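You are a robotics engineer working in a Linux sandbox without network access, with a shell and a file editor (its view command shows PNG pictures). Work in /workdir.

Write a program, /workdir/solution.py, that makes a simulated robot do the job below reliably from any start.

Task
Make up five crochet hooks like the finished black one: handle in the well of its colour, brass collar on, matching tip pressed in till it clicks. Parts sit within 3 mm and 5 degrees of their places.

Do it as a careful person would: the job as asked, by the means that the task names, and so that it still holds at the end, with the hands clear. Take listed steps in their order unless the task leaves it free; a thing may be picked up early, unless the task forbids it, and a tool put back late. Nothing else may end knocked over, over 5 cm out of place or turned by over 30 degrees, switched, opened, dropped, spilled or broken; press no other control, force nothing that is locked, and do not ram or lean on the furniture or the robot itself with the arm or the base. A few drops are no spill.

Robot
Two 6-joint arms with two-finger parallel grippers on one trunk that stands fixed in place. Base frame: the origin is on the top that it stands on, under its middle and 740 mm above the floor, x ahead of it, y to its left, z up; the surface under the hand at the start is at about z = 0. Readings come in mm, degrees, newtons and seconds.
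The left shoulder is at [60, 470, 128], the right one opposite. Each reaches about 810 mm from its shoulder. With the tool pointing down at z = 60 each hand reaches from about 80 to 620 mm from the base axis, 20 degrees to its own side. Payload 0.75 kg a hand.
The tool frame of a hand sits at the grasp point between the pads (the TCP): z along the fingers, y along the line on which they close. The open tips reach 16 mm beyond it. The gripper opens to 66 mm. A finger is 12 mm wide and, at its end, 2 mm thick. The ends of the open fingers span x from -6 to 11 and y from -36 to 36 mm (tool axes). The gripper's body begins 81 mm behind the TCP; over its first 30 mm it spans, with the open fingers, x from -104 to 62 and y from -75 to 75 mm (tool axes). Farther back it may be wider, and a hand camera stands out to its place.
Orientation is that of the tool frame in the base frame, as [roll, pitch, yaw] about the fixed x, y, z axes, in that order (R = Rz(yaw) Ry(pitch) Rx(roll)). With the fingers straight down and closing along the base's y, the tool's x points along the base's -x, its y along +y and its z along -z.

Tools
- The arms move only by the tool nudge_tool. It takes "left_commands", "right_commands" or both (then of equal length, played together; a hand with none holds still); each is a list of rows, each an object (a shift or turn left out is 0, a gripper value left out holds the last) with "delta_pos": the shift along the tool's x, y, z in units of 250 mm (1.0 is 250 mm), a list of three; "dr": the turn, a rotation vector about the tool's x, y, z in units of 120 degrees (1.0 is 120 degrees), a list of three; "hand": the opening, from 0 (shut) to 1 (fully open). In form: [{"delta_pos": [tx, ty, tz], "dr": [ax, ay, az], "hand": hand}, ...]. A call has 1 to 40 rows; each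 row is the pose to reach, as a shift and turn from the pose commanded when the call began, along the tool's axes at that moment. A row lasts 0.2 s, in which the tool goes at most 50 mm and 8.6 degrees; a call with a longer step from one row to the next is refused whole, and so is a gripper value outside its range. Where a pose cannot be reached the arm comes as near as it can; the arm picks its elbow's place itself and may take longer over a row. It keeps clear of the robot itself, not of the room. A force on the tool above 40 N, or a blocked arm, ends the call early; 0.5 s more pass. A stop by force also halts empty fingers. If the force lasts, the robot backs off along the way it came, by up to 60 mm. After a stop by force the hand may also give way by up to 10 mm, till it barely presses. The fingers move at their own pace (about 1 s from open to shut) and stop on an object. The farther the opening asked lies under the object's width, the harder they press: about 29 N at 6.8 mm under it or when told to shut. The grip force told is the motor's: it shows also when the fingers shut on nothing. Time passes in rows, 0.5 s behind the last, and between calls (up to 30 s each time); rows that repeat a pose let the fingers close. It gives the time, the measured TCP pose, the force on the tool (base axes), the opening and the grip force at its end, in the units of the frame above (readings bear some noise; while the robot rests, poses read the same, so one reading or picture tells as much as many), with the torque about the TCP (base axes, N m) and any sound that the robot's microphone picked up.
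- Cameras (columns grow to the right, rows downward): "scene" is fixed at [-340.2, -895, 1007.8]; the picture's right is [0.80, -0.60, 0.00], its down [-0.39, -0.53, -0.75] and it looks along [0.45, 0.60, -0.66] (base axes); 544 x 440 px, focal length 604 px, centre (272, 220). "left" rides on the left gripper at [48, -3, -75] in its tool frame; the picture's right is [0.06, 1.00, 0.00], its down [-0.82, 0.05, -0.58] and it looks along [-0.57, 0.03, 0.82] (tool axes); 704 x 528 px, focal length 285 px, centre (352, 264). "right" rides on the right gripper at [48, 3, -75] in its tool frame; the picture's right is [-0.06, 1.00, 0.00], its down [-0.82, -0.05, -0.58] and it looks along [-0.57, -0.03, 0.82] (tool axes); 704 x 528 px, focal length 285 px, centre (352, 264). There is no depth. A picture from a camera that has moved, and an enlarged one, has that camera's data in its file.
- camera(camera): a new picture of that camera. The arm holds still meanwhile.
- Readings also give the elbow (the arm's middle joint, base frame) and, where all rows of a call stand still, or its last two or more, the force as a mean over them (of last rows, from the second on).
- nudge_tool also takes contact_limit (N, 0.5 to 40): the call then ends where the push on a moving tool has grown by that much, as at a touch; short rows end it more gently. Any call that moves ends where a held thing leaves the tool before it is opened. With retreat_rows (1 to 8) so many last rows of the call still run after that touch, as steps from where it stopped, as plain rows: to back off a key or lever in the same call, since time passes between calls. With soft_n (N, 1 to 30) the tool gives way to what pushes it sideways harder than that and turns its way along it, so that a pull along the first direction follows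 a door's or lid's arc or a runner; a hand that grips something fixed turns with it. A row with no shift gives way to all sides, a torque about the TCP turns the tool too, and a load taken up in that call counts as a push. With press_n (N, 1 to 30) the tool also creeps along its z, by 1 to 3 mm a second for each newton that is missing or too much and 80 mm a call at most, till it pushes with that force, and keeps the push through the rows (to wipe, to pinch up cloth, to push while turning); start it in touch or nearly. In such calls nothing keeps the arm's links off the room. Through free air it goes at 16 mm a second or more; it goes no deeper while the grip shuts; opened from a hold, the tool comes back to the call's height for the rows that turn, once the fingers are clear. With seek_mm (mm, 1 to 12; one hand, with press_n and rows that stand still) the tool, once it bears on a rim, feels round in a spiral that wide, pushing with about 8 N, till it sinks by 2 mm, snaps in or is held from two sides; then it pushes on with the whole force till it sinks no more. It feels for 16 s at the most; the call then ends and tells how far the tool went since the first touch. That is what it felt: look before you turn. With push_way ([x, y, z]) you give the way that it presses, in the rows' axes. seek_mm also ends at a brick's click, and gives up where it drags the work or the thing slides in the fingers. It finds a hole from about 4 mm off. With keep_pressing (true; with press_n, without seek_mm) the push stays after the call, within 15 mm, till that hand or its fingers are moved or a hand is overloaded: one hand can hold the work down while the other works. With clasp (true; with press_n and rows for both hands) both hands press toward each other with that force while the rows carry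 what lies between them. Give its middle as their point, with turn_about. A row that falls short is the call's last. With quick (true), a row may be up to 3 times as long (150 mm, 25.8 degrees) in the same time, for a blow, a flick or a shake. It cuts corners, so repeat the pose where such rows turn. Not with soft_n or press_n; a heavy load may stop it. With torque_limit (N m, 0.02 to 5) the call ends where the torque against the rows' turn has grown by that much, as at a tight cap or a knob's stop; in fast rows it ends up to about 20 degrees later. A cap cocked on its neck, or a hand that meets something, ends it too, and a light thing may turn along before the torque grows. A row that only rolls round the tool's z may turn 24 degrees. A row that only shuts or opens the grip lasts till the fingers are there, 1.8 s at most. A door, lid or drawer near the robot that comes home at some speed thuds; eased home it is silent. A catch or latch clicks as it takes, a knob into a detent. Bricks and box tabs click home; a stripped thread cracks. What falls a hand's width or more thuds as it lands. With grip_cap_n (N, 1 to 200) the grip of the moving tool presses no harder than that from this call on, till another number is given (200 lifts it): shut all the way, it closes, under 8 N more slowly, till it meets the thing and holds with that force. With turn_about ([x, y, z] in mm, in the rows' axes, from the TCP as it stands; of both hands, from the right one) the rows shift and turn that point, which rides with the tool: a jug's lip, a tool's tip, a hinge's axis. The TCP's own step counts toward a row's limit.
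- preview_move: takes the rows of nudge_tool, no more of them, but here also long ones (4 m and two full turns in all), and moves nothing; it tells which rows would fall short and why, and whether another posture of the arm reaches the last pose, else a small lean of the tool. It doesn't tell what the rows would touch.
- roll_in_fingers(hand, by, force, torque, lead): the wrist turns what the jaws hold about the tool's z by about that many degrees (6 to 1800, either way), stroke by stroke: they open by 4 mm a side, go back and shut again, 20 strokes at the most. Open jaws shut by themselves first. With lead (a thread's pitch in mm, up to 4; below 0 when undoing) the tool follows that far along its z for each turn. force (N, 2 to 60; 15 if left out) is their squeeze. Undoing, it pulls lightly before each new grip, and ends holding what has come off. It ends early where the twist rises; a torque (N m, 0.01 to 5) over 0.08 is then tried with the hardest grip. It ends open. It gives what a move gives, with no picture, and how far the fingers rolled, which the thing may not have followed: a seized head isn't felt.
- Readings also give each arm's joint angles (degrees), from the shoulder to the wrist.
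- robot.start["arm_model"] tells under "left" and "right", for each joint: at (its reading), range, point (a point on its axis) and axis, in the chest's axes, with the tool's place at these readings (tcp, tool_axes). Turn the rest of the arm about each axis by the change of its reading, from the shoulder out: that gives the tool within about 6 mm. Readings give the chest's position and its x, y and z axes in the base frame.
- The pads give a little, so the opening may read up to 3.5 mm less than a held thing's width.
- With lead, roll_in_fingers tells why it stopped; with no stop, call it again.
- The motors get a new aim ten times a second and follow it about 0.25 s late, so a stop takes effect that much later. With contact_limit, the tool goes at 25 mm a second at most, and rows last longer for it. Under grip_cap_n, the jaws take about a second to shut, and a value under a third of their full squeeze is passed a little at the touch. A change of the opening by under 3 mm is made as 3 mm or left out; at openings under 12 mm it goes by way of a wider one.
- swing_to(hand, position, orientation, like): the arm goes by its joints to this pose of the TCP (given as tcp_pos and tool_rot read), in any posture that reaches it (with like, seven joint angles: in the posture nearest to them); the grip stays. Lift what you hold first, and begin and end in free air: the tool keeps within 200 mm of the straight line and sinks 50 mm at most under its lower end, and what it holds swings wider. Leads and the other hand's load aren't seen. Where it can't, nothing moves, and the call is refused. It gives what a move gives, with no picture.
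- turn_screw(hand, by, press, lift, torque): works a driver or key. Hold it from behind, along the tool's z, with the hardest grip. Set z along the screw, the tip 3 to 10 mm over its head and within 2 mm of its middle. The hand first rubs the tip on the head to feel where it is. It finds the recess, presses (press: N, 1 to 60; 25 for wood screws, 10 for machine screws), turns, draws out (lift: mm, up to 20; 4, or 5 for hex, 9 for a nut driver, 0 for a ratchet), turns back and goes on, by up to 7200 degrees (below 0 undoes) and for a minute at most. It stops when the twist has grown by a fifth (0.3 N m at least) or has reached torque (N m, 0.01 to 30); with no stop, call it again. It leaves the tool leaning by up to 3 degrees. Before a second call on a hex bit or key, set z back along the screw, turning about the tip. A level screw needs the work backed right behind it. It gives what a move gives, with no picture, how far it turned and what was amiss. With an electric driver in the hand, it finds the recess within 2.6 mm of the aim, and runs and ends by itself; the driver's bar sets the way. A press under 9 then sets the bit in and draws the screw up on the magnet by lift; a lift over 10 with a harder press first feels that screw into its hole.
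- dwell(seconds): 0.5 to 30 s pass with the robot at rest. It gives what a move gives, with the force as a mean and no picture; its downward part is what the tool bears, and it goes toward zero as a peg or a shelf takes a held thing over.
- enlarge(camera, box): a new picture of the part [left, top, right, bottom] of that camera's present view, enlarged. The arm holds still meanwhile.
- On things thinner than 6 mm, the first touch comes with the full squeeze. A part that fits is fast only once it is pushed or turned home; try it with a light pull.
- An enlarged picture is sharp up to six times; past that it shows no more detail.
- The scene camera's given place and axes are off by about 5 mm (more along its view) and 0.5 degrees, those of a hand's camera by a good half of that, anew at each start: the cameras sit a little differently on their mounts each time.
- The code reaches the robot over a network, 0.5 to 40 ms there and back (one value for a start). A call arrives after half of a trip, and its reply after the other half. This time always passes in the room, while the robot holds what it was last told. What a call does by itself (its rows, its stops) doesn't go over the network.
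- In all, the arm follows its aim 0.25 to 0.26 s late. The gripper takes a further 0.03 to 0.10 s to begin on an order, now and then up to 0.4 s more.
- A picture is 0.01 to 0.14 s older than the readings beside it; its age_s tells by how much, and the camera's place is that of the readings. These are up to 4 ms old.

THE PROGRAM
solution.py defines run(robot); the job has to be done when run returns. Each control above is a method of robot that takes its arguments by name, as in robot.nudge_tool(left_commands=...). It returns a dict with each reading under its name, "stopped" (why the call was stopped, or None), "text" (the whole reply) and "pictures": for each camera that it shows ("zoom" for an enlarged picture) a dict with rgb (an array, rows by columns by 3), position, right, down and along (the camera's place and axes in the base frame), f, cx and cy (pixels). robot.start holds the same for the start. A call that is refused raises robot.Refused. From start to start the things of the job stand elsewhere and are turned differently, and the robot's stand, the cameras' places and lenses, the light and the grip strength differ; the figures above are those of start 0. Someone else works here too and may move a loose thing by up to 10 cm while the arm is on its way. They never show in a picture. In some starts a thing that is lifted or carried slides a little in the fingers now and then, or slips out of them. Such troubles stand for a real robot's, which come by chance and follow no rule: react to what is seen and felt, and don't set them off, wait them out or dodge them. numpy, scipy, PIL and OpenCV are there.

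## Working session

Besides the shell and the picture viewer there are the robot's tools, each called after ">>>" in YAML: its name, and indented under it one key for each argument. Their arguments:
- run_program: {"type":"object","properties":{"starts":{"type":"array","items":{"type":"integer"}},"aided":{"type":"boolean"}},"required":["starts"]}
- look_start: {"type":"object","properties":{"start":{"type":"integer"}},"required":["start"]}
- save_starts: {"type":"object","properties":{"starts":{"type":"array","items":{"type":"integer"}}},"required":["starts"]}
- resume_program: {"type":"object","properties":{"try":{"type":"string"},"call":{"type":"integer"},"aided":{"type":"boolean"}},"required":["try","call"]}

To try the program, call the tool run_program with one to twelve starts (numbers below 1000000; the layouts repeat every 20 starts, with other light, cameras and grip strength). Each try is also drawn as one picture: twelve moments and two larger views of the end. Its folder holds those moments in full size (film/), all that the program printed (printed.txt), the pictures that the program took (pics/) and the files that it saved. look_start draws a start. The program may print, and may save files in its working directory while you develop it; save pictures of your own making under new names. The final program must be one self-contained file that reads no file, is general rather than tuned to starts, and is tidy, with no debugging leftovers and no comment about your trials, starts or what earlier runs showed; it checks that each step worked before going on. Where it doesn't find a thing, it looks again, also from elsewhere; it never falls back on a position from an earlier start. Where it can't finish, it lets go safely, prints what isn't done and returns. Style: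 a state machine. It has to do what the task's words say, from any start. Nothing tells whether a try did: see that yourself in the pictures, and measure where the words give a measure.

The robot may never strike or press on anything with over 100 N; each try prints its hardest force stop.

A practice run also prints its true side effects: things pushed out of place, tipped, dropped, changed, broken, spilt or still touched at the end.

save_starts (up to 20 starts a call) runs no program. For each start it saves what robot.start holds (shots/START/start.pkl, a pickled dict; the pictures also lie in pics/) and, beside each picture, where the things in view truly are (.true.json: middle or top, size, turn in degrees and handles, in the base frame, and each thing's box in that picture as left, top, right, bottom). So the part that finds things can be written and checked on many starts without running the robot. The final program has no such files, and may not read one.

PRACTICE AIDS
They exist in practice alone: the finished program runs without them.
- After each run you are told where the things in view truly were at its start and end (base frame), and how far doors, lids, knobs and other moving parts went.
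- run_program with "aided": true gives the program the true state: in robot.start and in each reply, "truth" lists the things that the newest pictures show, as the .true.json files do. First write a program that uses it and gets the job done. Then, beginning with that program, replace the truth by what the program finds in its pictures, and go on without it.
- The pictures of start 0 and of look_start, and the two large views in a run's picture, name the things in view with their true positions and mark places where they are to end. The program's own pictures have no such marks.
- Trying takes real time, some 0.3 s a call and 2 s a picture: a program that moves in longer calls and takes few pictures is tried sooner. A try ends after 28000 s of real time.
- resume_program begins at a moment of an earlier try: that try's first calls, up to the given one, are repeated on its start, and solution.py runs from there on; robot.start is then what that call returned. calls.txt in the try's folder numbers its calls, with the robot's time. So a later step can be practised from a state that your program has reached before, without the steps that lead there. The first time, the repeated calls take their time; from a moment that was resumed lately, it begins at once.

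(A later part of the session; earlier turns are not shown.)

```bash
cd /workdir; ls; wc -l src/* dev/*.py; cat src/10_geometry.py src/20_arm.py
```

```text
dev
pics
runs
shots
solution.py
src
start0
    95 src/10_geometry.py
   311 src/20_arm.py
   186 src/30_vision.py
   127 src/40_things.py
   280 src/50_world.py
   350 src/60_job.py
    10 dev/a1.py
    14 dev/a2.py
    31 dev/base.py
    63 dev/c1.py
    71 dev/c2.py
    35 dev/c3.py
     7 dev/c4.py
    34 dev/c5.py
  1349 dev/core.py
    46 dev/dbg.py
    28 dev/e1.py
    24 dev/e2.py
    24 dev/e3.py
    37 dev/e4.py
    19 dev/e5.py
    71 dev/e6.py
    69 dev/e7.py
    26 dev/e8.py
    29 dev/f1.py
    21 dev/f2.py
    11 dev/f3.py
    26 dev/f4.py
    12 dev/f5.py
     8 dev/f6.py
    14 dev/ins.py
    37 dev/kin.py
    11 dev/mont.py
    87 dev/old_sysid.py
    12 dev/plot.py
    26 dev/t1.py
    37 dev/t2.py
    49 dev/vis0.py
  3687 total
"""Make up five crochet hooks: handle into its well, collar on, tip pressed home.

The hand cameras measure everything against edge models of the stand, the two boards and the
parts. The same pictures keep a calibration of each arm up to date. Lengths are in mm, angles in
radians unless a name or a comment says degrees.
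"""
import itertools

import cv2
import numpy as np
from scipy.spatial import ConvexHull

UP = np.array([0.0, 0.0, 1.0])
DEG = np.pi / 180


class Trouble(Exception):
    """A step did not work out; the state machine decides how to go on."""


# ---------------------------------------------------------------- geometry

def norm(v):
    return np.linalg.norm(v, axis=-1)


def unit(v):
    v = np.asarray(v, float)
    return v / np.maximum(norm(v), 1e-9)[..., None]


def rotation(vector):
    return cv2.Rodrigues(np.array(vector, float))[0]


def rotation_vector(R):
    return cv2.Rodrigues(np.ascontiguousarray(R, float))[0].ravel()


def spin(axis, angle):
    """Rotation matrices about the x, y or z axis (0, 1, 2), for one angle or many."""
    R = np.zeros(np.shape(angle) + (3, 3))
    i, j = (axis + 1) % 3, (axis + 2) % 3
    R[..., axis, axis] = 1
    R[..., i, i] = R[..., j, j] = np.cos(angle)
    R[..., j, i] = np.sin(angle)
    R[..., i, j] = -np.sin(angle)
    return R


def pose(R=np.eye(3), p=(0, 0, 0)):
    T = np.eye(4)
    T[:3, :3], T[:3, 3] = R, p
    return T


def inverse(T):
    return pose(T[:3, :3].T, -T[:3, :3].T @ T[:3, 3])


def twist(x):
    return pose(rotation(x[3:]), x[:3])


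def shifted(T, by):
    return pose(T[:3, :3], T[:3, 3] + by)


def carry(T, points):
    return np.asarray(points, float) @ T[:3, :3].T + T[:3, 3]


def pointing(heading, lean=0.0):
    """The tool's axes with the fingers down, leaning forward along the heading."""
    return spin(2, heading) @ spin(1, np.pi - lean)


def bearing(v):
    return np.arctan2(v[1], v[0])


def angle_between(a, b):
    return np.arccos(np.clip(unit(a) @ unit(b), -1, 1))


def aligning(a, b):
    """The smallest rotation that takes direction a to direction b."""
    return rotation(unit(np.cross(a, b) + [1e-12, 0, 0]) * angle_between(a, b))


def grid(half_x, half_y, step):
    """Level shifts that cover a rectangle."""
    xs, ys = (np.arange(-int(h / step), int(h / step) + 1) * step for h in (half_x, half_y))
    return np.stack(np.meshgrid(xs, ys, [0.0]), -1).reshape(-1, 3)


# ---------------------------------------------------------------- the arms

class Chain:
    """Kinematics of one arm: waist, shoulder, elbow, forearm roll, wrist pitch, tool roll."""

    LOW = np.array([-165, -70, 20, -150, 12, -168]) * DEG
    HIGH = np.array([165, 76, 155, 150, 120, 168]) * DEG

    def __init__(self, start, side):
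        model = start["arm_model"][side]
        points = np.array([model["point"][i] for i in (1, 3, 5)] + [model["tcp"]])
        self.shoulder = points[0] + start["chest position"]
        self.upper, self.fore, self.hand = norm(np.diff(points, axis=0))

    def links(self, q):
        """Forearm axes, tool axes, elbow, wrist and TCP, for one posture or many."""
        waist = spin(2, q[..., 0])
        forearm = waist @ spin(1, q[..., 1] + q[..., 2]) @ spin(2, q[..., 3])
        tool = forearm @ spin(1, q[..., 4]) @ spin(2, q[..., 5])
        elbow = self.shoulder + self.upper * (waist @ spin(1, q[..., 1]))[..., 2]
        wrist = elbow + self.fore * forearm[..., 2]
        return forearm, tool, elbow, wrist, wrist + self.hand * tool[..., 2]

    def forward(self, q):
        _, tool, _, _, tcp = self.links(q)
        return pose(tool, tcp)

    def solve(self, T):
        d = T[:3, 3] - self.hand * T[:3, 2] - self.shoulder
        cosine = (d @ d - self.upper ** 2 - self.fore ** 2) / (2 * self.upper * self.fore)
        elbow = np.arccos(np.clip(cosine, -1, 1))
        shoulder = np.arctan2(norm(d[:2]), d[2]) - np.arctan2(
            self.fore * np.sin(elbow), self.upper + self.fore * np.cos(elbow))
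        R = (spin(2, bearing(d)) @ spin(1, shoulder + elbow)).T @ T[:3, :3]
        return np.array([bearing(d), shoulder, elbow, np.arctan2(R[1, 2], R[0, 2]),
                         np.arccos(np.clip(R[2, 2], -1, 1)), np.arctan2(R[2, 1], -R[2, 0])])

    def slack(self, q):
        """How far the posture is inside the joints' working range."""
        return min((q - self.LOW).min(), (self.HIGH - q).min())

    def jacobian(self, q):
        """The TCP's twist per joint, and each joint's share of the arm's weight."""
        forearm, tool, elbow, wrist, tcp = self.links(q)
        level = spin(2, q[0])[:, 1]
        axes = np.array([UP, level, level, forearm[:, 2], forearm[:, 1], tool[:, 2]])
        pivots = np.array([self.shoulder, self.shoulder, elbow, wrist, wrist, wrist])
        masses = ((0.8, (self.shoulder + elbow) / 2, 2), (0.7, (elbow + wrist) / 2, 3),
                  (0.8, (wrist + tcp) / 2 - 10 * tool[:, 0], 5))
        load = sum(mass * (np.cross(UP, centre - pivots) * axes).sum(1) * (np.arange(6) < joints)
                   for mass, centre, joints in masses) / 100
        return np.vstack([np.cross(axes, tcp - pivots).T, axes.T]), load


class Friction:
    """Learns how far each joint comes to rest from its command, by the way it last moved."""

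    def __init__(self):
        self.value = np.c_[np.array([0, -0.33, 0.26, 0, 0.13, 0]) * DEG, np.ones(6)]
        self.cover = np.tile(np.diag([(0.2 * DEG) ** 2, 0.15 ** 2]), (6, 1, 1))

    @staticmethod
    def terms(load, way):
        half = np.array([0.11, 0.14 * abs(load[1]), 0.31, 0.08, 0.16, 0.12]) * DEG
        return np.stack([np.ones(6), half * (np.array([0, 1.7, 0, 0, 0, 0]) - way)], 1)

    def lag(self, load, way):
        return (self.terms(load, way) * self.value).sum(1)

    def learn(self, load, way, lag, pushed):
        for j, h in enumerate(self.terms(load, way)):
            if pushed[j]:
                self.cover[j] += np.diag([(0.08 * DEG) ** 2, 0.02 ** 2])
                gain = self.cover[j] @ h / (h @ self.cover[j] @ h + (0.13 * DEG) ** 2)
                self.value[j] += gain * (lag[j] - h @ self.value[j])
                self.value[j, 1] = np.clip(self.value[j, 1], 0.5, 1.8)
                self.cover[j] -= np.outer(gain, h @ self.cover[j])


class Belief:
    """Mean and covariance of the arms' calibration and of the fixtures' places."""

    def __init__(self):
        self.mean, self.cover = np.zeros(0), np.zeros((0, 0))

    def add(self, spread):
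        slots = len(self.mean) + np.arange(len(spread))
        self.mean = np.r_[self.mean, np.zeros(len(spread))]
        self.cover = np.pad(self.cover, (0, len(spread)))
        self.loosen(slots, spread)
        return slots

    def loosen(self, slots, spread):
        self.cover[slots, slots] += np.square(spread)

    def fade(self, slots, keep, spread):
        self.mean[slots] *= keep
        self.cover[slots] *= keep
        self.cover[:, slots] *= keep
        self.loosen(slots, np.sqrt(1 - keep ** 2) * spread)


class Arm:
    """One arm: its readings, where its fingers truly are, and moves that allow for friction."""

    FULL_OPENING = 66.0
    LOCAL_ERROR = np.array([0.9, 0.9, 0.9, 0.005, 0.005, 0.005])
    STIFFNESS = np.array([100, 280, 227, 78, 40, 10]) * 1000.0  # of the joints, N mm per radian
    SCATTER = np.array([0.1, 0.1, 0.15, 0.14, 0.16, 0.2]) * DEG  # of a joint that sticks and slips
    TOLERANCE = np.array([0.5, 0.5, 1.3, 0.8 * DEG, 0.8 * DEG, 2.5 * DEG])

    def __init__(self, robot, side, belief):
        self.robot, self.side, self.belief = robot, side, belief
        self.chain, self.friction = Chain(robot.start, side), Friction()
        self.offsets = belief.add([0.03] * 6)
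        self.sags = belief.add([1e-5, 0.002, 0.004, 0.007, 0.004, 1e-5])
        self.tool = belief.add([1.0, 1.0, 1.0, 0.006, 0.006, 0.006])
        self.local = belief.add(self.LOCAL_ERROR)
        self.q = self.held = None
        self.take(robot.start)
        self.aim = self.chain.forward(self.q)
        self.way, self.tension, self.synced = np.zeros(6), np.zeros(6), False
        self.read_mount = inverse(self.aim) @ camera_pose(robot.start["pictures"][side])
        self.mount = self.read_mount

    def take(self, reply):
        roll, pitch, yaw = np.array(reply[self.side + "_tool_rot"]) * DEG
        self.reply = reply
        self.opening = float(reply[self.side + "_grip_width"])
        self.force = np.array(reply[self.side + "_wrist_force"], float)
        self.read(pose(spin(2, yaw) @ spin(1, pitch) @ spin(0, roll), reply[self.side + "_tcp_pos"]))

    def read(self, T):
        q = self.chain.solve(T)
        if self.q is not None:
            way = norm(self.chain.forward(self.q)[:3, 3] - T[:3, 3]) + 150 * norm(q - self.q)
            self.belief.fade(self.local, np.exp(-way / 250), self.LOCAL_ERROR)
        self.q = q

    def bend(self, q, mean):
        return mean[self.offsets] + mean[self.sags] * self.chain.jacobian(q)[1]

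    def place(self, mean=None):
        """Where the fingers truly are."""
        mean = self.belief.mean if mean is None else mean
        return (self.chain.forward(self.q + self.bend(self.q, mean))
                @ twist(mean[self.tool] + mean[self.local]))

    def sensitivity(self, mean):
        """The fingers' twist, in base axes, per value of the belief."""
        jacobian, load = self.chain.jacobian(self.q + self.bend(self.q, mean))
        H = np.zeros((6, len(mean)))
        H[:, self.offsets], H[:, self.sags] = jacobian, jacobian * load
        H[:, self.tool] = H[:, self.local] = np.kron(np.eye(2), self.place(mean)[:3, :3])
        return H

    def posture(self, T):
        """The joint readings at which the fingers truly are at T."""
        mean = self.belief.mean
        q = self.chain.solve(T @ inverse(twist(mean[self.tool] + mean[self.local])))
        return q - self.bend(q - mean[self.offsets], mean)

    def send(self, aims, opening=None, **options):
        """Play tool poses as rows. Returns False if the call ended early."""
        for first in range(0, len(aims), 20):
            rows = []
            for T in aims[first:first + 20]:
                step = inverse(self.aim) @ T
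                rows.append({"delta_pos": (step[:3, 3] / 250).tolist(),
                             "dr": (rotation_vector(step[:3, :3]) / (120 * DEG)).tolist()})
                if opening is not None:
                    rows[-1]["hand"] = opening / self.FULL_OPENING
            self.take(self.robot.nudge_tool(**{self.side + "_commands": rows}, **options))
            self.aim = T
            if self.reply["stopped"] or "out of reach" in self.reply["text"]:
                self.lose_aim()
                return False
        return True

    def lose_aim(self):
        """After a stop the robot commands the measured pose; the next sync makes that exact."""
        self.aim, self.tension, self.synced = self.chain.forward(self.q), np.zeros(6), False

    def sync(self):
        """In free air, command the present aim in absolute terms, so that it is known exactly."""
        if not self.synced:
            R = self.aim[:3, :3]
            angles = np.array([np.arctan2(R[2, 1], R[2, 2]), -np.arcsin(R[2, 0]), np.arctan2(R[1, 0], R[0, 0])])
            try:
                self.take(self.robot.swing_to(hand=self.side, position=self.aim[:3, 3].tolist(),
                                              orientation=(angles / DEG).tolist(),
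                                              like=list(self.reply[self.side + "_joint angles"])))
                self.synced = not self.reply["stopped"]
            except self.robot.Refused:
                pass

    def follow(self, postures, pace=32.0, rest=2, opening=None, learn=True, tension=0.0):
        """Go through postures (as read), at most `pace` mm a row, taking up the joints' play.

        `tension` is how far the last command lies beyond the last posture, to press on something.
        """
        aims, q, command = [], self.q, self.chain.solve(self.aim)
        for goal in postures:
            pushed = np.abs(goal - q) > 0.03 * DEG
            self.way = np.where(pushed, np.sign(goal - q), self.way)
            for point, speed, extra in ((q, 40.0, self.tension), (goal, pace, tension)):
                load = self.chain.jacobian(point)[1]
                wanted = np.where(pushed, point - self.friction.lag(load, self.way), command - self.tension) + extra
                aims += self.between(command, wanted, speed, point is goal)
                command, self.tension = wanted, extra + np.zeros(6)
            q = goal
        aims += [self.chain.forward(command)] * (rest + (not aims))
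        done = self.send(aims, opening)
        if done and learn:
            self.friction.learn(load, self.way, self.q - command, pushed)
        return done

    def between(self, a, b, pace, eased):
        """Rows from one commanded posture to the next; long stretches start and end gently."""
        _, tool, _, _, tcp = self.chain.links(np.linspace(a, b, 9))
        turns = [norm(rotation_vector(R.T @ S)) for R, S in zip(tool, tool[1:])]
        rows = 8 * max(norm(np.diff(tcp, axis=0)).max() / pace, max(turns) / (7 * DEG))
        if rows < 0.005:
            return []
        speeds = np.ones(int(np.ceil(rows)))
        if eased and rows > 1.5:
            speeds = np.r_[0.3, 0.6, speeds[1:], 0.6, 0.3]
        return [self.chain.forward(a + (b - a) * s) for s in np.cumsum(speeds) / speeds.sum()]

    def slide(self, T, pace=10.0, **options):
        """Move the fingers to T along a straight line."""
        here = self.place()
        turn = rotation_vector(T[:3, :3] @ here[:3, :3].T)
        shift = T[:3, 3] - here[:3, 3]
        count = int(norm(shift) / 15) + 1
        postures = [self.posture(pose(rotation(turn * s) @ here[:3, :3], here[:3, 3] + shift * s))
                    for s in np.arange(1, count + 1) / count]
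        if min(self.chain.slack(q) for q in postures) < min(-4 * DEG, self.chain.slack(self.q)):
            raise Trouble("out of reach")
        return self.follow(postures, pace, **options)

    def levers(self, point):
        """The twist per joint of a point that is given in the tool frame."""
        jacobian = self.chain.jacobian(self.q + self.bend(self.q, self.belief.mean))[0]
        jacobian[:3] += np.cross(jacobian[3:].T, self.place()[:3, :3] @ point).T
        return jacobian

    def firmness(self):
        """Newtons per mm with which the hand presses down on what stops it."""
        return self.STIFFNESS[1] / self.levers(np.zeros(3))[2, 1] ** 2

    def inch(self, T, point, push=0.0, learn=True):
        """One fine move that brings a point of the tool toward its place in T, pressing down by `push` N.

        Every joint that moves adds its scatter, the more if it turns back, so few are used.
        """
        here, levers = self.place(), self.levers(point)
        error = np.r_[carry(T, point) - carry(here, point), rotation_vector(T[:3, :3] @ here[:3, :3].T)]
        A, b = levers / self.TOLERANCE[:, None], error / self.TOLERANCE
        sizes = norm(A.T)

        def option(used):
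            B = A * used
            change = np.linalg.solve(B.T @ B + np.diag((0.05 * sizes) ** 2), B.T @ b)
            scatter = self.SCATTER * np.where(change * self.way > 0, 1, [1.2, 3, 1.5, 1.2, 1.2, 1])
            risk = sizes * np.hypot(scatter * used, 0.05 * change)
            return norm(A @ change - b) ** 2 + risk @ risk, change

        options = [option(np.array(used)) for used in itertools.product((0, 1), repeat=6)]
        if push:
            options = [(cost, change) for cost, change in options if change[1] > 0.04 * DEG] or options
        change = min(options[1:], key=lambda o: o[0])[1]
        return self.follow([self.q + change], 6.0, 2, learn=learn and not push,
                           tension=-push * levers[2] / self.STIFFNESS)

    def settle(self, T, point, within, rounds=4):
        """Come down to T, and correct until a point of the tool is within so many mm sideways."""
        for _ in range(rounds):
            error = carry(self.place(), point) - carry(T, point)
            if norm(error[:2]) < within and -4 < error[2] < within + 0.8:
                return True
            if not (self.slide(shifted(T, UP)) if norm(error) > 14 else self.inch(T, point)):
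                raise Trouble("the arm was stopped")
        return False

    def relax(self):
        """Take all force out of the joints, so that the hand stays put when it lets go."""
        self.way, self.tension = np.zeros(6), np.zeros(6)
        command = self.q - self.friction.lag(self.chain.jacobian(self.q)[1], self.way)
        self.send(self.between(self.chain.solve(self.aim), command, 20.0, False) + [self.chain.forward(command)])

    def grip(self, opening, rows=3, **options):
        return self.send([self.aim] * rows, opening, **options)

    def balls(self, q, opening, held=None):
        """Spheres (centres per posture, radii) around the hand, what it holds, and the arm."""
        hand = [(0, y, -95, 22) for y in (-58, -35, -12, 12, 35, 58)]
        hand += [(44, 0, -90, 21), (-48, 0, -115, 25), (-90, 0, -118, 29), (0, 0, -135, 40),
                 (0, 0, -180, 40)]
        for x, out, z, radius in ((3, 1.5, 11, 5), (2, 3.5, 1, 8), (1, 7, -14, 12), (-9, 13, -36, 13),
                                  (6, 13, -36, 13), (-14, 15, -57, 15), (14, 15, -57, 15)):
            hand += [(x, side * (opening / 2 + out), z, radius) for side in (-1, 1)]
        hand = np.array(hand + ([] if held is None else list(held)), float)
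        _, tool, elbow, wrist, tcp = self.chain.links(q + self.bend(q[0], self.belief.mean))
        along = np.linspace(0, 1, 6)[:, None]
        centres = [tcp[:, None] + hand[:, :3] @ tool.transpose(0, 2, 1),
                   elbow[:, None] + along * (wrist - elbow)[:, None],
                   self.chain.shoulder + along * (elbow - self.chain.shoulder)[:, None]]
        return np.concatenate(centres, 1), np.r_[hand[:, 3], [42] * 6, [55] * 6]
```

```bash
cd /workdir; cat src/30_vision.py src/40_things.py
```

```text
# ---------------------------------------------------------------- edges and pictures
# An edge model is an array with one row per edge point: its place, the edge's direction, the
# way out of the shape, and weights of the log colour that is higher inside than outside.

COLOURS = ("red", "yellow", "green", "blue", "purple")
CONTRAST = {"red": (1, -0.6, -0.4), "yellow": (0.4, 0.5, -0.9), "green": (-0.8, 0.8, 0),
            "blue": (-0.8, 0, 0.8), "purple": (0.1, -0.8, 0.7), "brass": (0.8, 0.4, -1.0),
            "black": (-0.4, -0.3, -0.3), "grey": (-0.8, 0.1, 0.7), "light": (0.2, 0.4, 0.5)}
PAINTS = {"red": (170, 32, 35), "yellow": (200, 155, 20), "green": (35, 120, 55), "blue": (40, 80, 165),
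          "purple": (115, 45, 140)}


def chroma(rgb):
    tone = np.log(np.asarray(rgb, float) + 10)
    return tone - tone.mean(-1, keepdims=True)


def edge_points(points, along, out, colour):
    return np.hstack(np.broadcast_arrays(points, along, out, np.array(CONTRAST[colour], float)))


def line_edge(a, b, out, count, colour):
    a, b = np.array(a, float), np.array(b, float)
    return edge_points(a + (b - a) * (np.arange(count)[:, None] + 0.5) / count, unit(b - a), out, colour)


def ring_edge(centre, radius, count, colour):
    R = spin(2, (np.arange(count) + 0.5) * 2 * np.pi / count)
    return edge_points(centre + radius * R[..., 0], R[..., 1], R[..., 0], colour)


def carry_edges(T, edges):
    R = T[:3, :3].T
    return np.hstack([carry(T, edges[:, :3]), edges[:, 3:6] @ R, edges[:, 6:9] @ R, edges[:, 9:]])


def camera_pose(picture):
    axes = np.array([picture["right"], picture["down"], picture["along"]], float).T
    return pose(rotation(rotation_vector(axes)), picture["position"])


def finger_edges(opening):
    edges = []
    for side in (-1, 1):
        near, far = (np.array([x, side * opening / 2, 15.5]) for x in (7.7, -1.9))
        back, inner = np.array([0.211, side * 0.4, -1]), np.array([-0.321, side * 0.08, -1])
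        corner = near + [0, side * 3.0, 0]
        edges += [line_edge(near - [1.4, 0, 0], far + [1.4, 0, 0], [0, -side, 0], 8, "black"),
                  line_edge(corner + 2 * back, corner + 26 * back, [1, 0, 1], 12, "black"),
                  line_edge(far + 2 * inner, far + 22 * inner, [0, -side, 0], 12, "black")]
    return np.vstack(edges)


def finger_hulls(opening):
    """Each finger as a convex body: rows of a face's normal and offset, in the tool frame."""
    slices = ((15.5, -1.9, 7.7, 0, 3), (-40, -22, 20, 4, 26), (-55, -29, 29, 5, 30), (-77, -29, 29, 5, 30))
    return [ConvexHull([(x, side * (opening / 2 + y), z) for z, x0, x1, y0, y1 in slices
                        for x in (x0, x1) for y in (y0, y1)]).equations for side in (-1, 1)]


def sample(image, pixels, blend=cv2.INTER_LINEAR):
    flat = pixels.astype(np.float32).reshape(len(pixels), -1, 2)
    values = cv2.remap(image, flat, None, blend, borderMode=cv2.BORDER_CONSTANT, borderValue=[np.nan] * 3)
    return values.reshape(pixels.shape[:-1] + (3,))


class Shot:
    """A picture with the best guess of its camera's pose."""

    def __init__(self, picture, T, mount=None, opening=0.0):
        self.rgb = np.asarray(picture["rgb"], np.float32)
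        self.size = np.array(self.rgb.shape[1::-1])
        self.focal, self.centre = picture["f"], np.array([picture["cx"], picture["cy"]]) - 0.5
        self.T = T
        self.fingers = [] if mount is None else [faces @ mount for faces in finger_hulls(opening)]
        self.tones = None

    @property
    def eye(self):
        return self.T[:3, 3]

    def local(self, points):
        return (points - self.eye) @ self.T[:3, :3]

    def project(self, local):
        return self.centre + self.focal * local[..., :2] / np.maximum(local[..., 2:], 1)

    def pixel(self, points):
        return self.project(self.local(points))

    def behind_fingers(self, local):
        hidden = np.zeros(len(local), bool)
        for faces in self.fingers:
            slope = local @ faces[:, :3].T
            cut = (1.2 - faces[:, 3]) / np.where(np.abs(slope) < 1e-9, 1e-9, slope)
            hidden |= np.where(slope < 0, cut, 0).max(1) < np.minimum(np.where(slope < 0, 1, cut).min(1), 1)
        return hidden

    def sees(self, points):
        local = self.local(points)
        pixels = self.project(local)
        return ((local[:, 2] > 20) & (pixels > 5).all(1) & (pixels < self.size - 6).all(1)
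                & ~self.behind_fingers(local))

    def shows(self, points, colour):
        """For each of the points, whether it has this one of the five colours."""
        tint = chroma(sample(self.rgb, self.pixel(points)))
        nearest = (tint @ unit(chroma(list(PAINTS.values()))).T).argmax(1)
        wanted = COLOURS.index("yellow" if colour == "brass" else colour)
        return (nearest == wanted) & (norm(tint) > 0.25)

    def match(self, edges, reach):
        """Look for each edge along its normal, within `reach` pixels.

        Returns how far out it lies, whether it was seen, and the pixels it moves per mm.
        """
        points, local = edges[:, :3], self.local(edges[:, :3])
        pixels = self.project(local)
        along = unit(self.pixel(points + 0.05 * edges[:, 3:6]) - pixels)
        normal = along[:, ::-1] * [1, -1]
        normal *= np.where((normal * (self.pixel(points + 0.05 * edges[:, 6:9]) - pixels)).sum(1) < 0, -1, 1)[:, None]
        gain = np.c_[normal * self.focal, -(normal * (pixels - self.centre)).sum(1)] / local[:, 2:]

        steps = np.arange(-reach - 2, reach + 2.01, 0.5)
        rgb = sample(self.rgb, pixels[:, None, None] + normal[:, None, None] * steps[:, None, None]
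                     + along[:, None, None] * np.array([[-1], [0], [1]])).mean(2)
        tone = np.einsum("nkc,nc->nk", np.log(rgb + 12), edges[:, 9:])
        contrast = np.nan_to_num(tone[:, :-8] + tone[:, 1:-7] + tone[:, 2:-6]
                                 - tone[:, 8:] - tone[:, 7:-1] - tone[:, 6:-2]) / 3
        sharpness = np.nan_to_num(norm(rgb[:, 3:-5] - rgb[:, 5:-3]))
        best = (np.clip(contrast, 0, 0.5) * np.sqrt(sharpness) * np.exp(-0.5 * (steps[4:-4] / reach) ** 2)).argmax(1)
        rows = np.arange(len(edges))
        across = np.nan_to_num(rgb[rows[:, None], best[:, None] + np.arange(9)])
        drop = -np.diff(np.einsum("nkc,nc->nk", across, unit(across[:, :2].sum(1) - across[:, -2:].sum(1))))
        drop = np.clip(drop - 0.3 * drop.max(1, keepdims=True), 0, None)
        offset = steps[best + 4] + drop @ np.arange(-1.75, 1.76, 0.5) / np.maximum(drop.sum(1), 1e-6)
        return offset, contrast[rows, best] > 0.06, gain @ self.T[:3, :3].T

    def sweep(self, edges, shifts, gap):
        """How well the edges fit the picture at each of the shifts."""
        if self.tones is None:
            self.tones = np.log(cv2.GaussianBlur(self.rgb, (0, 0), 0.8) + 12)
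            cells = np.stack(np.meshgrid(*(np.arange(2, n, 4) for n in self.size)), -1)
            rays = np.concatenate([(cells - self.centre) / self.focal, np.ones_like(cells[..., :1])], -1)
            hidden = self.behind_fingers(500 * rays.reshape(-1, 3)).reshape(cells.shape[:2])
            self.tones[cv2.resize(hidden.astype(np.uint8), tuple(self.size.tolist())) > 0] = np.nan
        moves = (shifts @ self.T[:3, :3]).astype(np.float32)
        tones = []
        for side in (-gap, gap):
            local = self.local(edges[:, :3] + side * edges[:, 6:9]).astype(np.float32)
            scale = np.float32(self.focal) / np.maximum(local[:, 2:] + moves[:, 2], 1)
            pixels = np.stack([(local[:, i:i + 1] + moves[:, i]) * scale + np.float32(self.centre[i])
                               for i in (0, 1)], -1)
            tones.append(sample(self.tones, pixels, cv2.INTER_NEAREST))
        contrast = ((tones[0] - tones[1]) @ edges[:, 9:, None].astype(np.float32))[..., 0]
        return np.clip(np.nan_to_num(contrast), -0.15, 0.3).sum(0)


def robust_step(H, offset, information, pull, reach):
    """The change that best explains the edges' offsets and a prior, and what is known after it."""
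    step = np.zeros(H.shape[1])
    noise = max(0.35, reach / 5) ** 2 * max(1.0, len(H) / 30)
    for width in (reach / 2, reach / 4, reach / 4):
        weight = 1 / (1 + ((offset - H @ step) / width) ** 2) / noise
        total = information + H.T @ (H * weight[:, None])
        step = np.linalg.solve(total, H.T @ (weight * offset) + information @ pull)
    return step, total


def rigid_gain(points, gain, pivot):
    """Pixels that edges move per twist of their body about the pivot."""
    return np.hstack([gain, np.cross(points - pivot, gain)])


def calibrate_mount(picture, mount, opening):
    """Find the camera's place on the hand from the fingertips in its picture."""
    shot, edges, change = Shot(picture, mount), finger_edges(opening), np.zeros(6)
    information = np.diag(1 / np.array([8, 8, 8, 0.002, 0.002, 0.002]) ** 2)
    for reach in (16, 12, 8, 4, 2, 2):
        moved = carry_edges(twist(change), edges)
        offset, seen, gain = shot.match(moved, reach)
        H = rigid_gain(moved[:, :3], gain, np.zeros(3))
        change = change + robust_step(H[seen], offset[seen], information, -change, reach)[0]
    return inverse(twist(change)) @ mount, np.mean(seen & (np.abs(offset) < 0.7))


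# ---------------------------------------------------------------- the things of the job

WELL_DEPTH, BOARD_TOP = 28.0, 19.0
SEATS = {"handle": 0.0, "collar": 90.0, "tip": 90.0}  # a part's foot above the handle's foot
SHANKS = dict(zip(COLOURS, (6, 7, 8, 9, 10)), black=12)


class Fixture:
    """A block that stands on the table and carries parts."""

    def __init__(self, name, size, belief):
        self.name, self.size, self.belief = name, np.array(size, float), belief
        self.slots = belief.add([1.0, 1.0, 0.01])
        self.top, self.found = size[2], False

    def place(self, mean=None):
        x, y, yaw = (self.belief.mean if mean is None else mean)[self.slots]
        return pose(spin(2, yaw), (x, y, 0))

    def covers(self, point, margin=0.0):
        return (np.abs(carry(inverse(self.place()), point))[:2] < self.size[:2] / 2 + margin).all()

    def sides(self):
        for axis, sign in itertools.product((0, 1), (-1, 1)):
            out, along = sign * np.eye(3)[axis], np.eye(3)[1 - axis] * self.size / 2
            yield out * self.size / 2 - along, out * self.size / 2 + along, out, int(norm(along) / 6)

    def edges(self, T, eye):
        eye, lift, edges = carry(inverse(T), eye), self.top * UP, []
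        for a, b, out, count in self.sides():
            facing = (eye - a) @ out > 0
            edges.append(line_edge(a + lift * (not facing), b + lift * (not facing), out, count, "grey"))
        return carry_edges(T, np.vstack(edges))


class Stand(Fixture):
    """The wooden stand: six wells in a row, each with a dot of its colour beside it."""

    def __init__(self, belief):
        super().__init__("stand", (300, 80, 39), belief)
        self.wells = {c: np.array([48.0 * k - 120, 11.9, self.top]) for k, c in enumerate(SHANKS)}
        self.dots = {c: well - [0, 35.2, 0] for c, well in self.wells.items()}
        self.model = np.vstack(
            [ring_edge(dot, 9.8, 14, colour) for colour, dot in self.dots.items()]
            + [ring_edge(self.wells[colour], 9.4, 10, "black") for colour in COLOURS]
            + [line_edge(a + self.top * UP, b + self.top * UP, out, count // 2 + 2, "light")
               for a, b, out, count in self.sides()])

    def edges(self, T, eye):
        return carry_edges(T, self.model)


class Part:
    """A turned part. Its frame has the origin at the foot and z along the axis."""

    def __init__(self, kind, colour):
        self.kind, self.colour = kind, colour
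        self.holder, self.local = None, None
        self.fitted = False
        if kind == "handle":
            self.bodies = [(0, 2, 7.5), (2, 89.5, 9.0), (89.5, 90, 8.5), (90, 101.2, 6.0), (101.2, 102, 5.2)]
            self.hold, self.width = 78.0, 18.0
        elif kind == "collar":
            self.bodies = [(0, 0.8, 8.2), (0.8, 11.2, 9.0), (11.2, 12, 8.2)]
            self.hold, self.width = 8.0, 18.0
        else:
            self.hold, self.width = 26.0, SHANKS[colour]
            self.bodies = [(0, 1, 2.0), (1, 12, 3.0), (12, 15, 7.5), (15, 46, self.width / 2), (46, 76, self.width / 2 + 0.5)]
        self.length = self.bodies[-1][1]

    def __str__(self):
        return f"{self.colour} {self.kind}"

    def place(self):
        return self.local if self.holder is None else self.holder.place() @ self.local

    def put(self, T, holder):
        self.holder = holder
        self.local = T if holder is None else inverse(holder.place()) @ T

    def gap(self, T, eye, points, beyond=1.0):
        """How far the lines of sight to the points pass outside the part."""
        eye, rays = carry(inverse(T), eye), (points - eye) @ T[:3, :3]
        nearest = -(rays[:, :2] @ eye[:2]) / np.maximum((rays[:, :2] ** 2).sum(1), 1e-9)
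        gap = np.full(len(points), np.inf)
        for low, high, radius in self.bodies:
            ends = np.sort((np.array([[low], [high]]) - eye[2]) / (rays[:, 2] + 1e-9), axis=0)
            first, last = np.maximum(ends[0], 0), np.minimum(ends[1], beyond)
            miss = norm(eye[:2] + np.clip(nearest, first, last)[:, None] * rays[:, :2]) - radius
            gap = np.where(first <= last, np.minimum(gap, miss), gap)
        return gap

    def edges(self, T, eye):
        """The outline as seen from the eye, and the mouth of the bore."""
        view, edges = carry(inverse(T), eye), []
        for low, high, radius in self.bodies[:4 if self.kind == "tip" else None]:
            ends = (low,) if self.kind == "tip" and high > 15 else (low, high)
            edges += [ring_edge(z * UP, radius, 28, self.colour) for z in ends]
            if norm(view[:2]) > 1.3 * radius and high - low > 2:
                for side in (-1, 1):
                    out = spin(2, bearing(view) + side * np.arccos(radius / norm(view[:2])))[:, 0]
                    edges.append(line_edge(radius * out + low * UP, radius * out + high * UP, out,
                                           int((high - low) / 7) + 2, self.colour))
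        edges = np.vstack(edges)
        edges = edges[self.gap(np.eye(4), view, edges[:, :3] + 0.03 * edges[:, 6:9], np.inf) > 0]
        if self.kind == "handle" and view[2] > self.length + 0.6 * norm(view[:2]):
            edges = np.vstack([edges, ring_edge(101 * UP, 3.1, 12, "black")])
        if self.kind == "collar" and view[2] > self.length + 0.6 * norm(view[:2]):
            mouth = ring_edge(11.2 * UP, 6.45, 20, self.colour) * np.repeat([1, 1, -1, 1], 3)
            edges = np.vstack([edges, mouth[mouth[:, :2] @ unit(view[:2]) > 0]])
        return carry_edges(T, edges)

    def skin(self, T, eye):
        """Points that show the part's colour."""
        if self.kind == "collar":
            return carry(T, ring_edge(10 * UP, 8.0, 12, "brass")[:, :3])
        axis = carry(T, np.linspace(16, 0.85 * self.length, 12)[:, None] * UP)
        return axis + unit(eye - axis) * self.width

    def balls(self, T):
        """Spheres (centre and radius) that stand in for the part."""
        rows = [(z, radius) for low, high, radius in self.bodies if high - low > 2
                for z in np.linspace(low, high, 2 * int((high - low) / 11 + 1) + 1)[1::2]]
        heights, radii = np.array(rows).T
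        return np.c_[carry(T, heights[:, None] * UP), radii]
```

```bash
cd /workdir; cat src/50_world.py
```

```text
# ---------------------------------------------------------------- what the robot knows

class World:
    """The arms, the fixtures and the parts; looks that update them, and moves among them."""

    def __init__(self, robot):
        self.robot, self.belief = robot, Belief()
        self.left, self.right = self.arms = [Arm(robot, side, self.belief) for side in ("left", "right")]
        self.stand = Stand(self.belief)
        self.rack = Fixture("handle board", (190, 170, BOARD_TOP), self.belief)
        self.tray = Fixture("tip board", (240, 190, BOARD_TOP), self.belief)
        self.fixtures = [self.stand, self.rack, self.tray]
        self.handles = {colour: Part("handle", colour) for colour in COLOURS}
        self.tips = {colour: Part("tip", colour) for colour in COLOURS}
        self.collars = [Part("collar", "brass") for _ in COLOURS]
        self.sample = [Part("handle", "black"), Part("tip", "black")]
        seat = self.stand.wells["black"] - WELL_DEPTH * UP
        for part in self.sample:
            part.holder, part.local = self.stand, pose(p=seat + SEATS[part.kind] * UP)
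        self.holes = []

    def parts(self):
        """The parts whose places are known."""
        every = [*self.handles.values(), *self.collars, *self.tips.values(), *self.sample]
        return [part for part in every if part.local is not None and getattr(part.holder, "found", True)]

    def support(self, point):
        """The fixture under a point (None for the table) and the height of its top."""
        for fixture in self.fixtures:
            if fixture.found and fixture.covers(point):
                return fixture, fixture.top
        return None, 0.0

    def tip_facing(self):
        """The way that the hooks of the tips open while they stand in their board."""
        side = sum(tip.local[1, 3] for tip in self.tips.values() if tip.holder is self.tray)
        return self.tray.place()[:3, 0] * (1 if side > 0 else -1)

    # ------------------------------------------------------------ looking

    def snap(self, arm):
        picture = self.robot.camera(camera=arm.side)["pictures"][arm.side]
        arm.read(camera_pose(picture) @ inverse(arm.read_mount))
        return Shot(picture, arm.place() @ arm.mount, arm.mount, arm.opening)

    def zoom(self, arm, shot, point, factor=3):
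        """An enlarged picture about a point, from where the shot was taken."""
        half = shot.size // (2 * factor)
        centre = np.clip(shot.pixel(point), half, shot.size - half).astype(int)
        box = [*(centre - half).tolist(), *(centre + half).tolist()]
        picture = self.robot.enlarge(camera=arm.side, box=box)["pictures"]["zoom"]
        return Shot(picture, shot.T, arm.mount, arm.opening)

    def visible(self, shot, edges, but=None):
        """The edges (or points) that neither the fingers nor a part hide."""
        edges = edges[shot.sees(edges[:, :3])]
        for part in self.parts():
            if part is not but and len(edges):
                edges = edges[part.gap(part.place(), shot.eye, edges[:, :3]) > 0.7]
        return edges

    def landmarks(self, shot, fixture, T):
        """A fixture's edges that are seen from near and steeply enough to be measured."""
        edges = fixture.edges(T, shot.eye)
        rays = shot.eye - edges[:, :3]
        return self.visible(shot, edges[norm(rays) ** 2 < 650 * rays[:, 2]])

    def align(self, arm, shot, fixture, guess, loose):
        """Fit the belief to a fixture's edges, starting from a guess of the fixture's place.

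        Returns the share of the edges that fit, how surprising the fit is, and the new belief.
        """
        prior, cover, slots = self.belief.mean.copy(), self.belief.cover.copy(), fixture.slots
        mean = prior.copy()
        mean[slots] = guess
        if loose:
            prior[slots] = guess
        cover[slots, slots] += np.square([60, 60, 0.4] if loose else [0.15, 0.15, 0.001])
        information = np.linalg.inv(cover)
        for reach in (10, 7, 4, 2, 2):
            tool, T = arm.place(mean), fixture.place(mean)
            shot.T = tool @ arm.mount
            edges = self.landmarks(shot, fixture, T)
            if len(edges) < 12:
                return 0.0, 0.0, None
            offset, seen, gain = shot.match(edges, reach)
            H = -rigid_gain(edges[:, :3], gain, tool[:3, 3]) @ arm.sensitivity(mean)
            H[:, slots] = rigid_gain(edges[:, :3], gain, T[:3, 3])[:, [0, 1, 5]]
            step, total = robust_step(H[seen], offset[seen], information, prior - mean, reach)
            mean += step
        share = np.mean(seen & (np.abs(offset - H @ step) < 0.9))
        if not fixture.found:
            share *= min(1.0, len(edges) / (0.7 * len(fixture.edges(T, shot.eye))))
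        if fixture is self.stand:
            dots = [(self.visible(shot, carry(T, [fixture.dots[colour]])), colour) for colour in COLOURS]
            wrong = [not shot.shows(dot, colour)[0] for dot, colour in dots if len(dot)]
            share *= sum(wrong) <= 0.3 * len(wrong)
        return share, (mean - prior) @ information @ (mean - prior), (mean, np.linalg.inv(total))

    def guesses(self, shot, fixture, centre, half):
        """The best places (x, y, yaw) for a fixture in a rectangle of the table."""
        def best(centre, shifts, yaws, gap, stride):
            for yaw in yaws:
                edges = fixture.edges(pose(spin(2, yaw), [*centre, 0]), shot.eye)[::stride]
                score = shot.sweep(edges, shifts, gap)
                yield score.max(), np.r_[centre + shifts[score.argmax(), :2], yaw]

        turn = 360 if fixture is self.stand else 180
        rough = sorted(best(centre, grid(*half, 8), np.arange(0, turn, 5) * DEG, 8, 2), key=lambda r: -r[0])
        fine = [max(best(g[:2], grid(15, 15, 2.5), g[2] + np.arange(-4, 5, 2) * DEG, 4, 1), key=lambda r: r[0])
                for _, g in rough[:4]]
        return [g for _, g in sorted(fine, key=lambda r: -r[0])]

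    def fix(self, arm, shot, fixture, search=None):
        """Update the belief from a fixture in a shot; `search` is a rectangle to find it in."""
        known = self.belief.mean[fixture.slots]
        period = 2 * np.pi if fixture is self.stand else np.pi
        done = False
        shot.T = arm.place() @ arm.mount
        for guess in [known] if search is None else self.guesses(shot, fixture, *search)[:2]:
            guess[2] -= period * np.round((guess[2] - known[2]) / period)
            for loose in (False, True)[not fixture.found:]:
                share, surprise, belief = self.align(arm, shot, fixture, guess, loose)
                done = share > (0.85 if not fixture.found else 0.7 if loose else 0.6) and surprise < 35
                self.note('fix', arm.side, fixture.name, loose, share, surprise, guess)
                if done:
                    self.belief.mean, self.belief.cover = belief
                    fixture.found = True
                    break
            if done:
                break
        shot.T = arm.place() @ arm.mount
        return done

    def note(self, *a):
        pass

    def look(self, arm):
        shot = self.snap(arm)
        counts = [(len(self.landmarks(shot, f, f.place())), f) for f in self.fixtures if f.found]
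        for count, fixture in sorted(counts, key=lambda c: -c[0]):
            if count >= 20:
                self.fix(arm, shot, fixture) or self.fix(arm, shot, fixture, (fixture.place()[:2, 3], (130, 130)))
        return shot

    def fit(self, shot, part, T, frame, spread, reaches=(8, 5, 3, 2, 2)):
        """Fit a part's pose to a shot, from T, with a prior spread of twists in a frame.

        Returns the pose, the share of the visible edges that fit, and their number.
        """
        change, fitted = np.zeros(6), T
        information = np.diag(1 / np.square(spread))
        floor = self.support(T[:3, 3])[1]
        for reach in reaches:
            edges = part.edges(fitted, shot.eye)
            edges = self.visible(shot, edges[edges[:, 2] > floor + 1], but=part)
            if len(edges) < 8:
                return T, 0.0, 0
            offset, seen, gain = shot.match(edges, reach)
            H = rigid_gain(edges[:, :3], gain, carry(frame, change[:3])) @ np.kron(np.eye(2), frame[:3, :3])
            step, _ = robust_step(H[seen], offset[seen], information, -change, reach)
            change = change + step
            fitted = frame @ twist(change) @ inverse(frame) @ T
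        good = seen & (np.abs(offset - H @ step) < 0.5 * reach)
        self.note('fit', shot, part, edges, offset, good, change)
        return fitted, good.mean(), good.sum()

    def coloured(self, shot, part, T):
        points = self.visible(shot, part.skin(T, shot.eye), but=part)
        return len(points) > 0 and shot.shows(points, part.colour).mean() > 0.55

    def resting(self, part, point):
        """The upright poses that a loose part can have at a point of the table."""
        fixture, top = self.support(point)
        sunk = {("handle", self.rack): [13, 0], ("handle", self.stand): [WELL_DEPTH], ("tip", self.tray): [11]}
        depths = sunk.get((part.kind, fixture), [] if part.kind == "tip" else [0])
        return [pose(p=[*point[:2], top - depth]) for depth in depths]

    def hunt(self, shot, part, centre, half):
        """Look for a part in a rectangle of the table, and note its place if it is found."""
        found, cell = [], grid(24, 24, 1.5)
        for tile in grid(half + 24, half + 24, 48) + [*centre[:2], 0]:
            for there in self.resting(part, tile):
                if shot.sees(carry(there, np.linspace(0, part.length, 3)[:, None] * UP)).any():
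                    edges = part.edges(there, shot.eye)
                    edges = edges[edges[:, 2] > self.support(tile)[1] + 1]
                    score = shot.sweep(edges, cell, 1.5) / len(edges)
                    found.append((score.max(), shifted(there, cell[score.argmax()])))
        results = []
        for score, T in sorted(found, key=lambda f: -f[0])[:14]:
            taken = any(norm(other.place()[:2, 3] - T[:2, 3]) < 13 for other in self.parts())
            if score > 0.08 and not taken and self.coloured(shot, part, T):
                T, share, count = self.fit(shot, part, T, T, [3, 3, 0.3, 0.01, 0.01, 0.001], (4, 3, 2, 2))
                if share > 0.62 and count >= 10:
                    results.append((share + score + 0.25 * (T[2, 3] < self.support(T[:3, 3])[1] - 5), T))
        if results:
            T = max(results, key=lambda r: r[0])[1]
            part.put(T, self.support(T[:3, 3])[0])
            self.note('found', part, T[:3, 3], [round(float(r[0]), 2) for r in results])
        return bool(results)

    def refit(self, shot, part, spread=3.0, lift=0.4, tilt=0.012):
        """Measure a resting part anew. Returns how far it was off, or None if it is not there."""
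        T = part.place()
        T = pose(aligning(T[:3, 2], UP) @ T[:3, :3], T[:3, 3])
        reaches = (8, 5, 3, 2, 2) if shot.focal < 400 else (16, 10, 6, 4, 3)
        fitted, share, count = self.fit(shot, part, T, T, [spread, spread, lift, tilt, tilt, 0.001], reaches)
        if share < 0.5 or count < 8:
            return None
        part.put(shifted(fitted, (T[2, 3] - fitted[2, 3]) * UP), part.holder)
        return fitted[:3, 3] - T[:3, 3]

    # ------------------------------------------------------------ moving

    def clearance(self, arm, postures, opening, held=None, but=(), other_arm=True):
        """The least distance from the arm to anything else, for each posture."""
        centres, radii = arm.balls(postures, opening, held)
        other = self.arms[arm is self.left]
        others, sizes = other.balls(other.q[None], other.opening)
        balls = [np.c_[others[0], sizes]] * other_arm + [[(0, 0, z, 60) for z in range(0, 600, 60)]]
        balls += [part.balls(part.place()) for part in self.parts() if part.holder is not arm and part not in but]
        balls = np.vstack(balls)
        flat = centres.reshape(-1, 3)
        squares = (flat ** 2).sum(1)[:, None] - 2 * flat @ balls[:, :3].T + (balls[:, :3] ** 2).sum(1)
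        gap = np.minimum((np.sqrt(np.abs(squares)) - balls[:, 3]).min(1), flat[:, 2])
        for fixture in self.fixtures:
            if fixture.found:
                outside = np.abs(carry(inverse(fixture.place()), flat)) - fixture.size * [0.5, 0.5, 1]
                gap = np.minimum(gap, norm(np.maximum(outside, 0)))
        return (gap.reshape(len(postures), -1) - radii).min(1)

    def travel(self, arm, T, opening=None):
        """Take the hand to T on a way that keeps clear of everything."""
        arm.sync()
        chain, start, goal = arm.chain, arm.q, arm.posture(T)
        if chain.slack(goal) < -4 * DEG:
            raise Trouble("out of reach")
        held = arm.held and arm.held.balls(arm.held.local)
        width = max(arm.opening, opening or 0)

        def raised(q, height, inward=0.0):
            there = shifted(chain.forward(q), height * UP - inward * spin(2, q[0])[:, 0])
            return np.clip(chain.solve(there), np.minimum(chain.LOW, q), np.maximum(chain.HIGH, q))

        ends = [chain.forward(q) for q in (start, goal)]
        room = self.clearance(arm, np.array([start, goal]), width, held)

        def cost(a, b):
            length = norm(chain.forward(a)[:3, 3] - chain.forward(b)[:3, 3]) + 60 * np.abs(a - b).max()
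            if length < 1:
                return 0.0, np.inf
            postures = np.linspace(a, b, int(length / 12) + 2)
            tcp = chain.links(postures)[4]
            need = np.min([r + 0.3 * norm(tcp - end[:3, 3]) for r, end in zip(room, ends)], 0).clip(max=28)
            gap = self.clearance(arm, postures, width, held)
            return length + 40 + 60 * np.maximum(need - gap, 0).max() + 2000 * (gap.min() < min(3, *room) - 1), gap.min()

        lifts = (0, 30, 65, 105, 150)
        ups, downs = ([raised(q, h) if h else q for h in lifts] for q in (start, goal))
        up_costs, down_costs = [cost(start, q)[0] for q in ups], [cost(q, goal)[0] for q in downs]
        best, way = np.inf, None
        for detour in (None, (40, 0), (40, 110), (0, -90), (110, 110)):
            for i, j in sorted(np.ndindex(5, 5), key=lambda p: up_costs[p[0]] + down_costs[p[1]]):
                middle = [ups[i], downs[j]]
                if detour:
                    middle.insert(1, raised((ups[i] + downs[j]) / 2, *detour))
                total = up_costs[i] + down_costs[j]
                if total + norm(chain.forward(ups[i])[:3, 3] - chain.forward(downs[j])[:3, 3]) < best:
                    total += sum(cost(a, b)[0] for a, b in zip(middle, middle[1:]))
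                    if total < best:
                        best, way = total, middle + [goal]
            if best < 1800:
                break
        self.note('travel', arm.side, best, room)
        if best > 3000:
            raise Trouble("no clear way")
        if not arm.follow(way, opening=opening):
            raise Trouble("the arm was stopped on its way")
```

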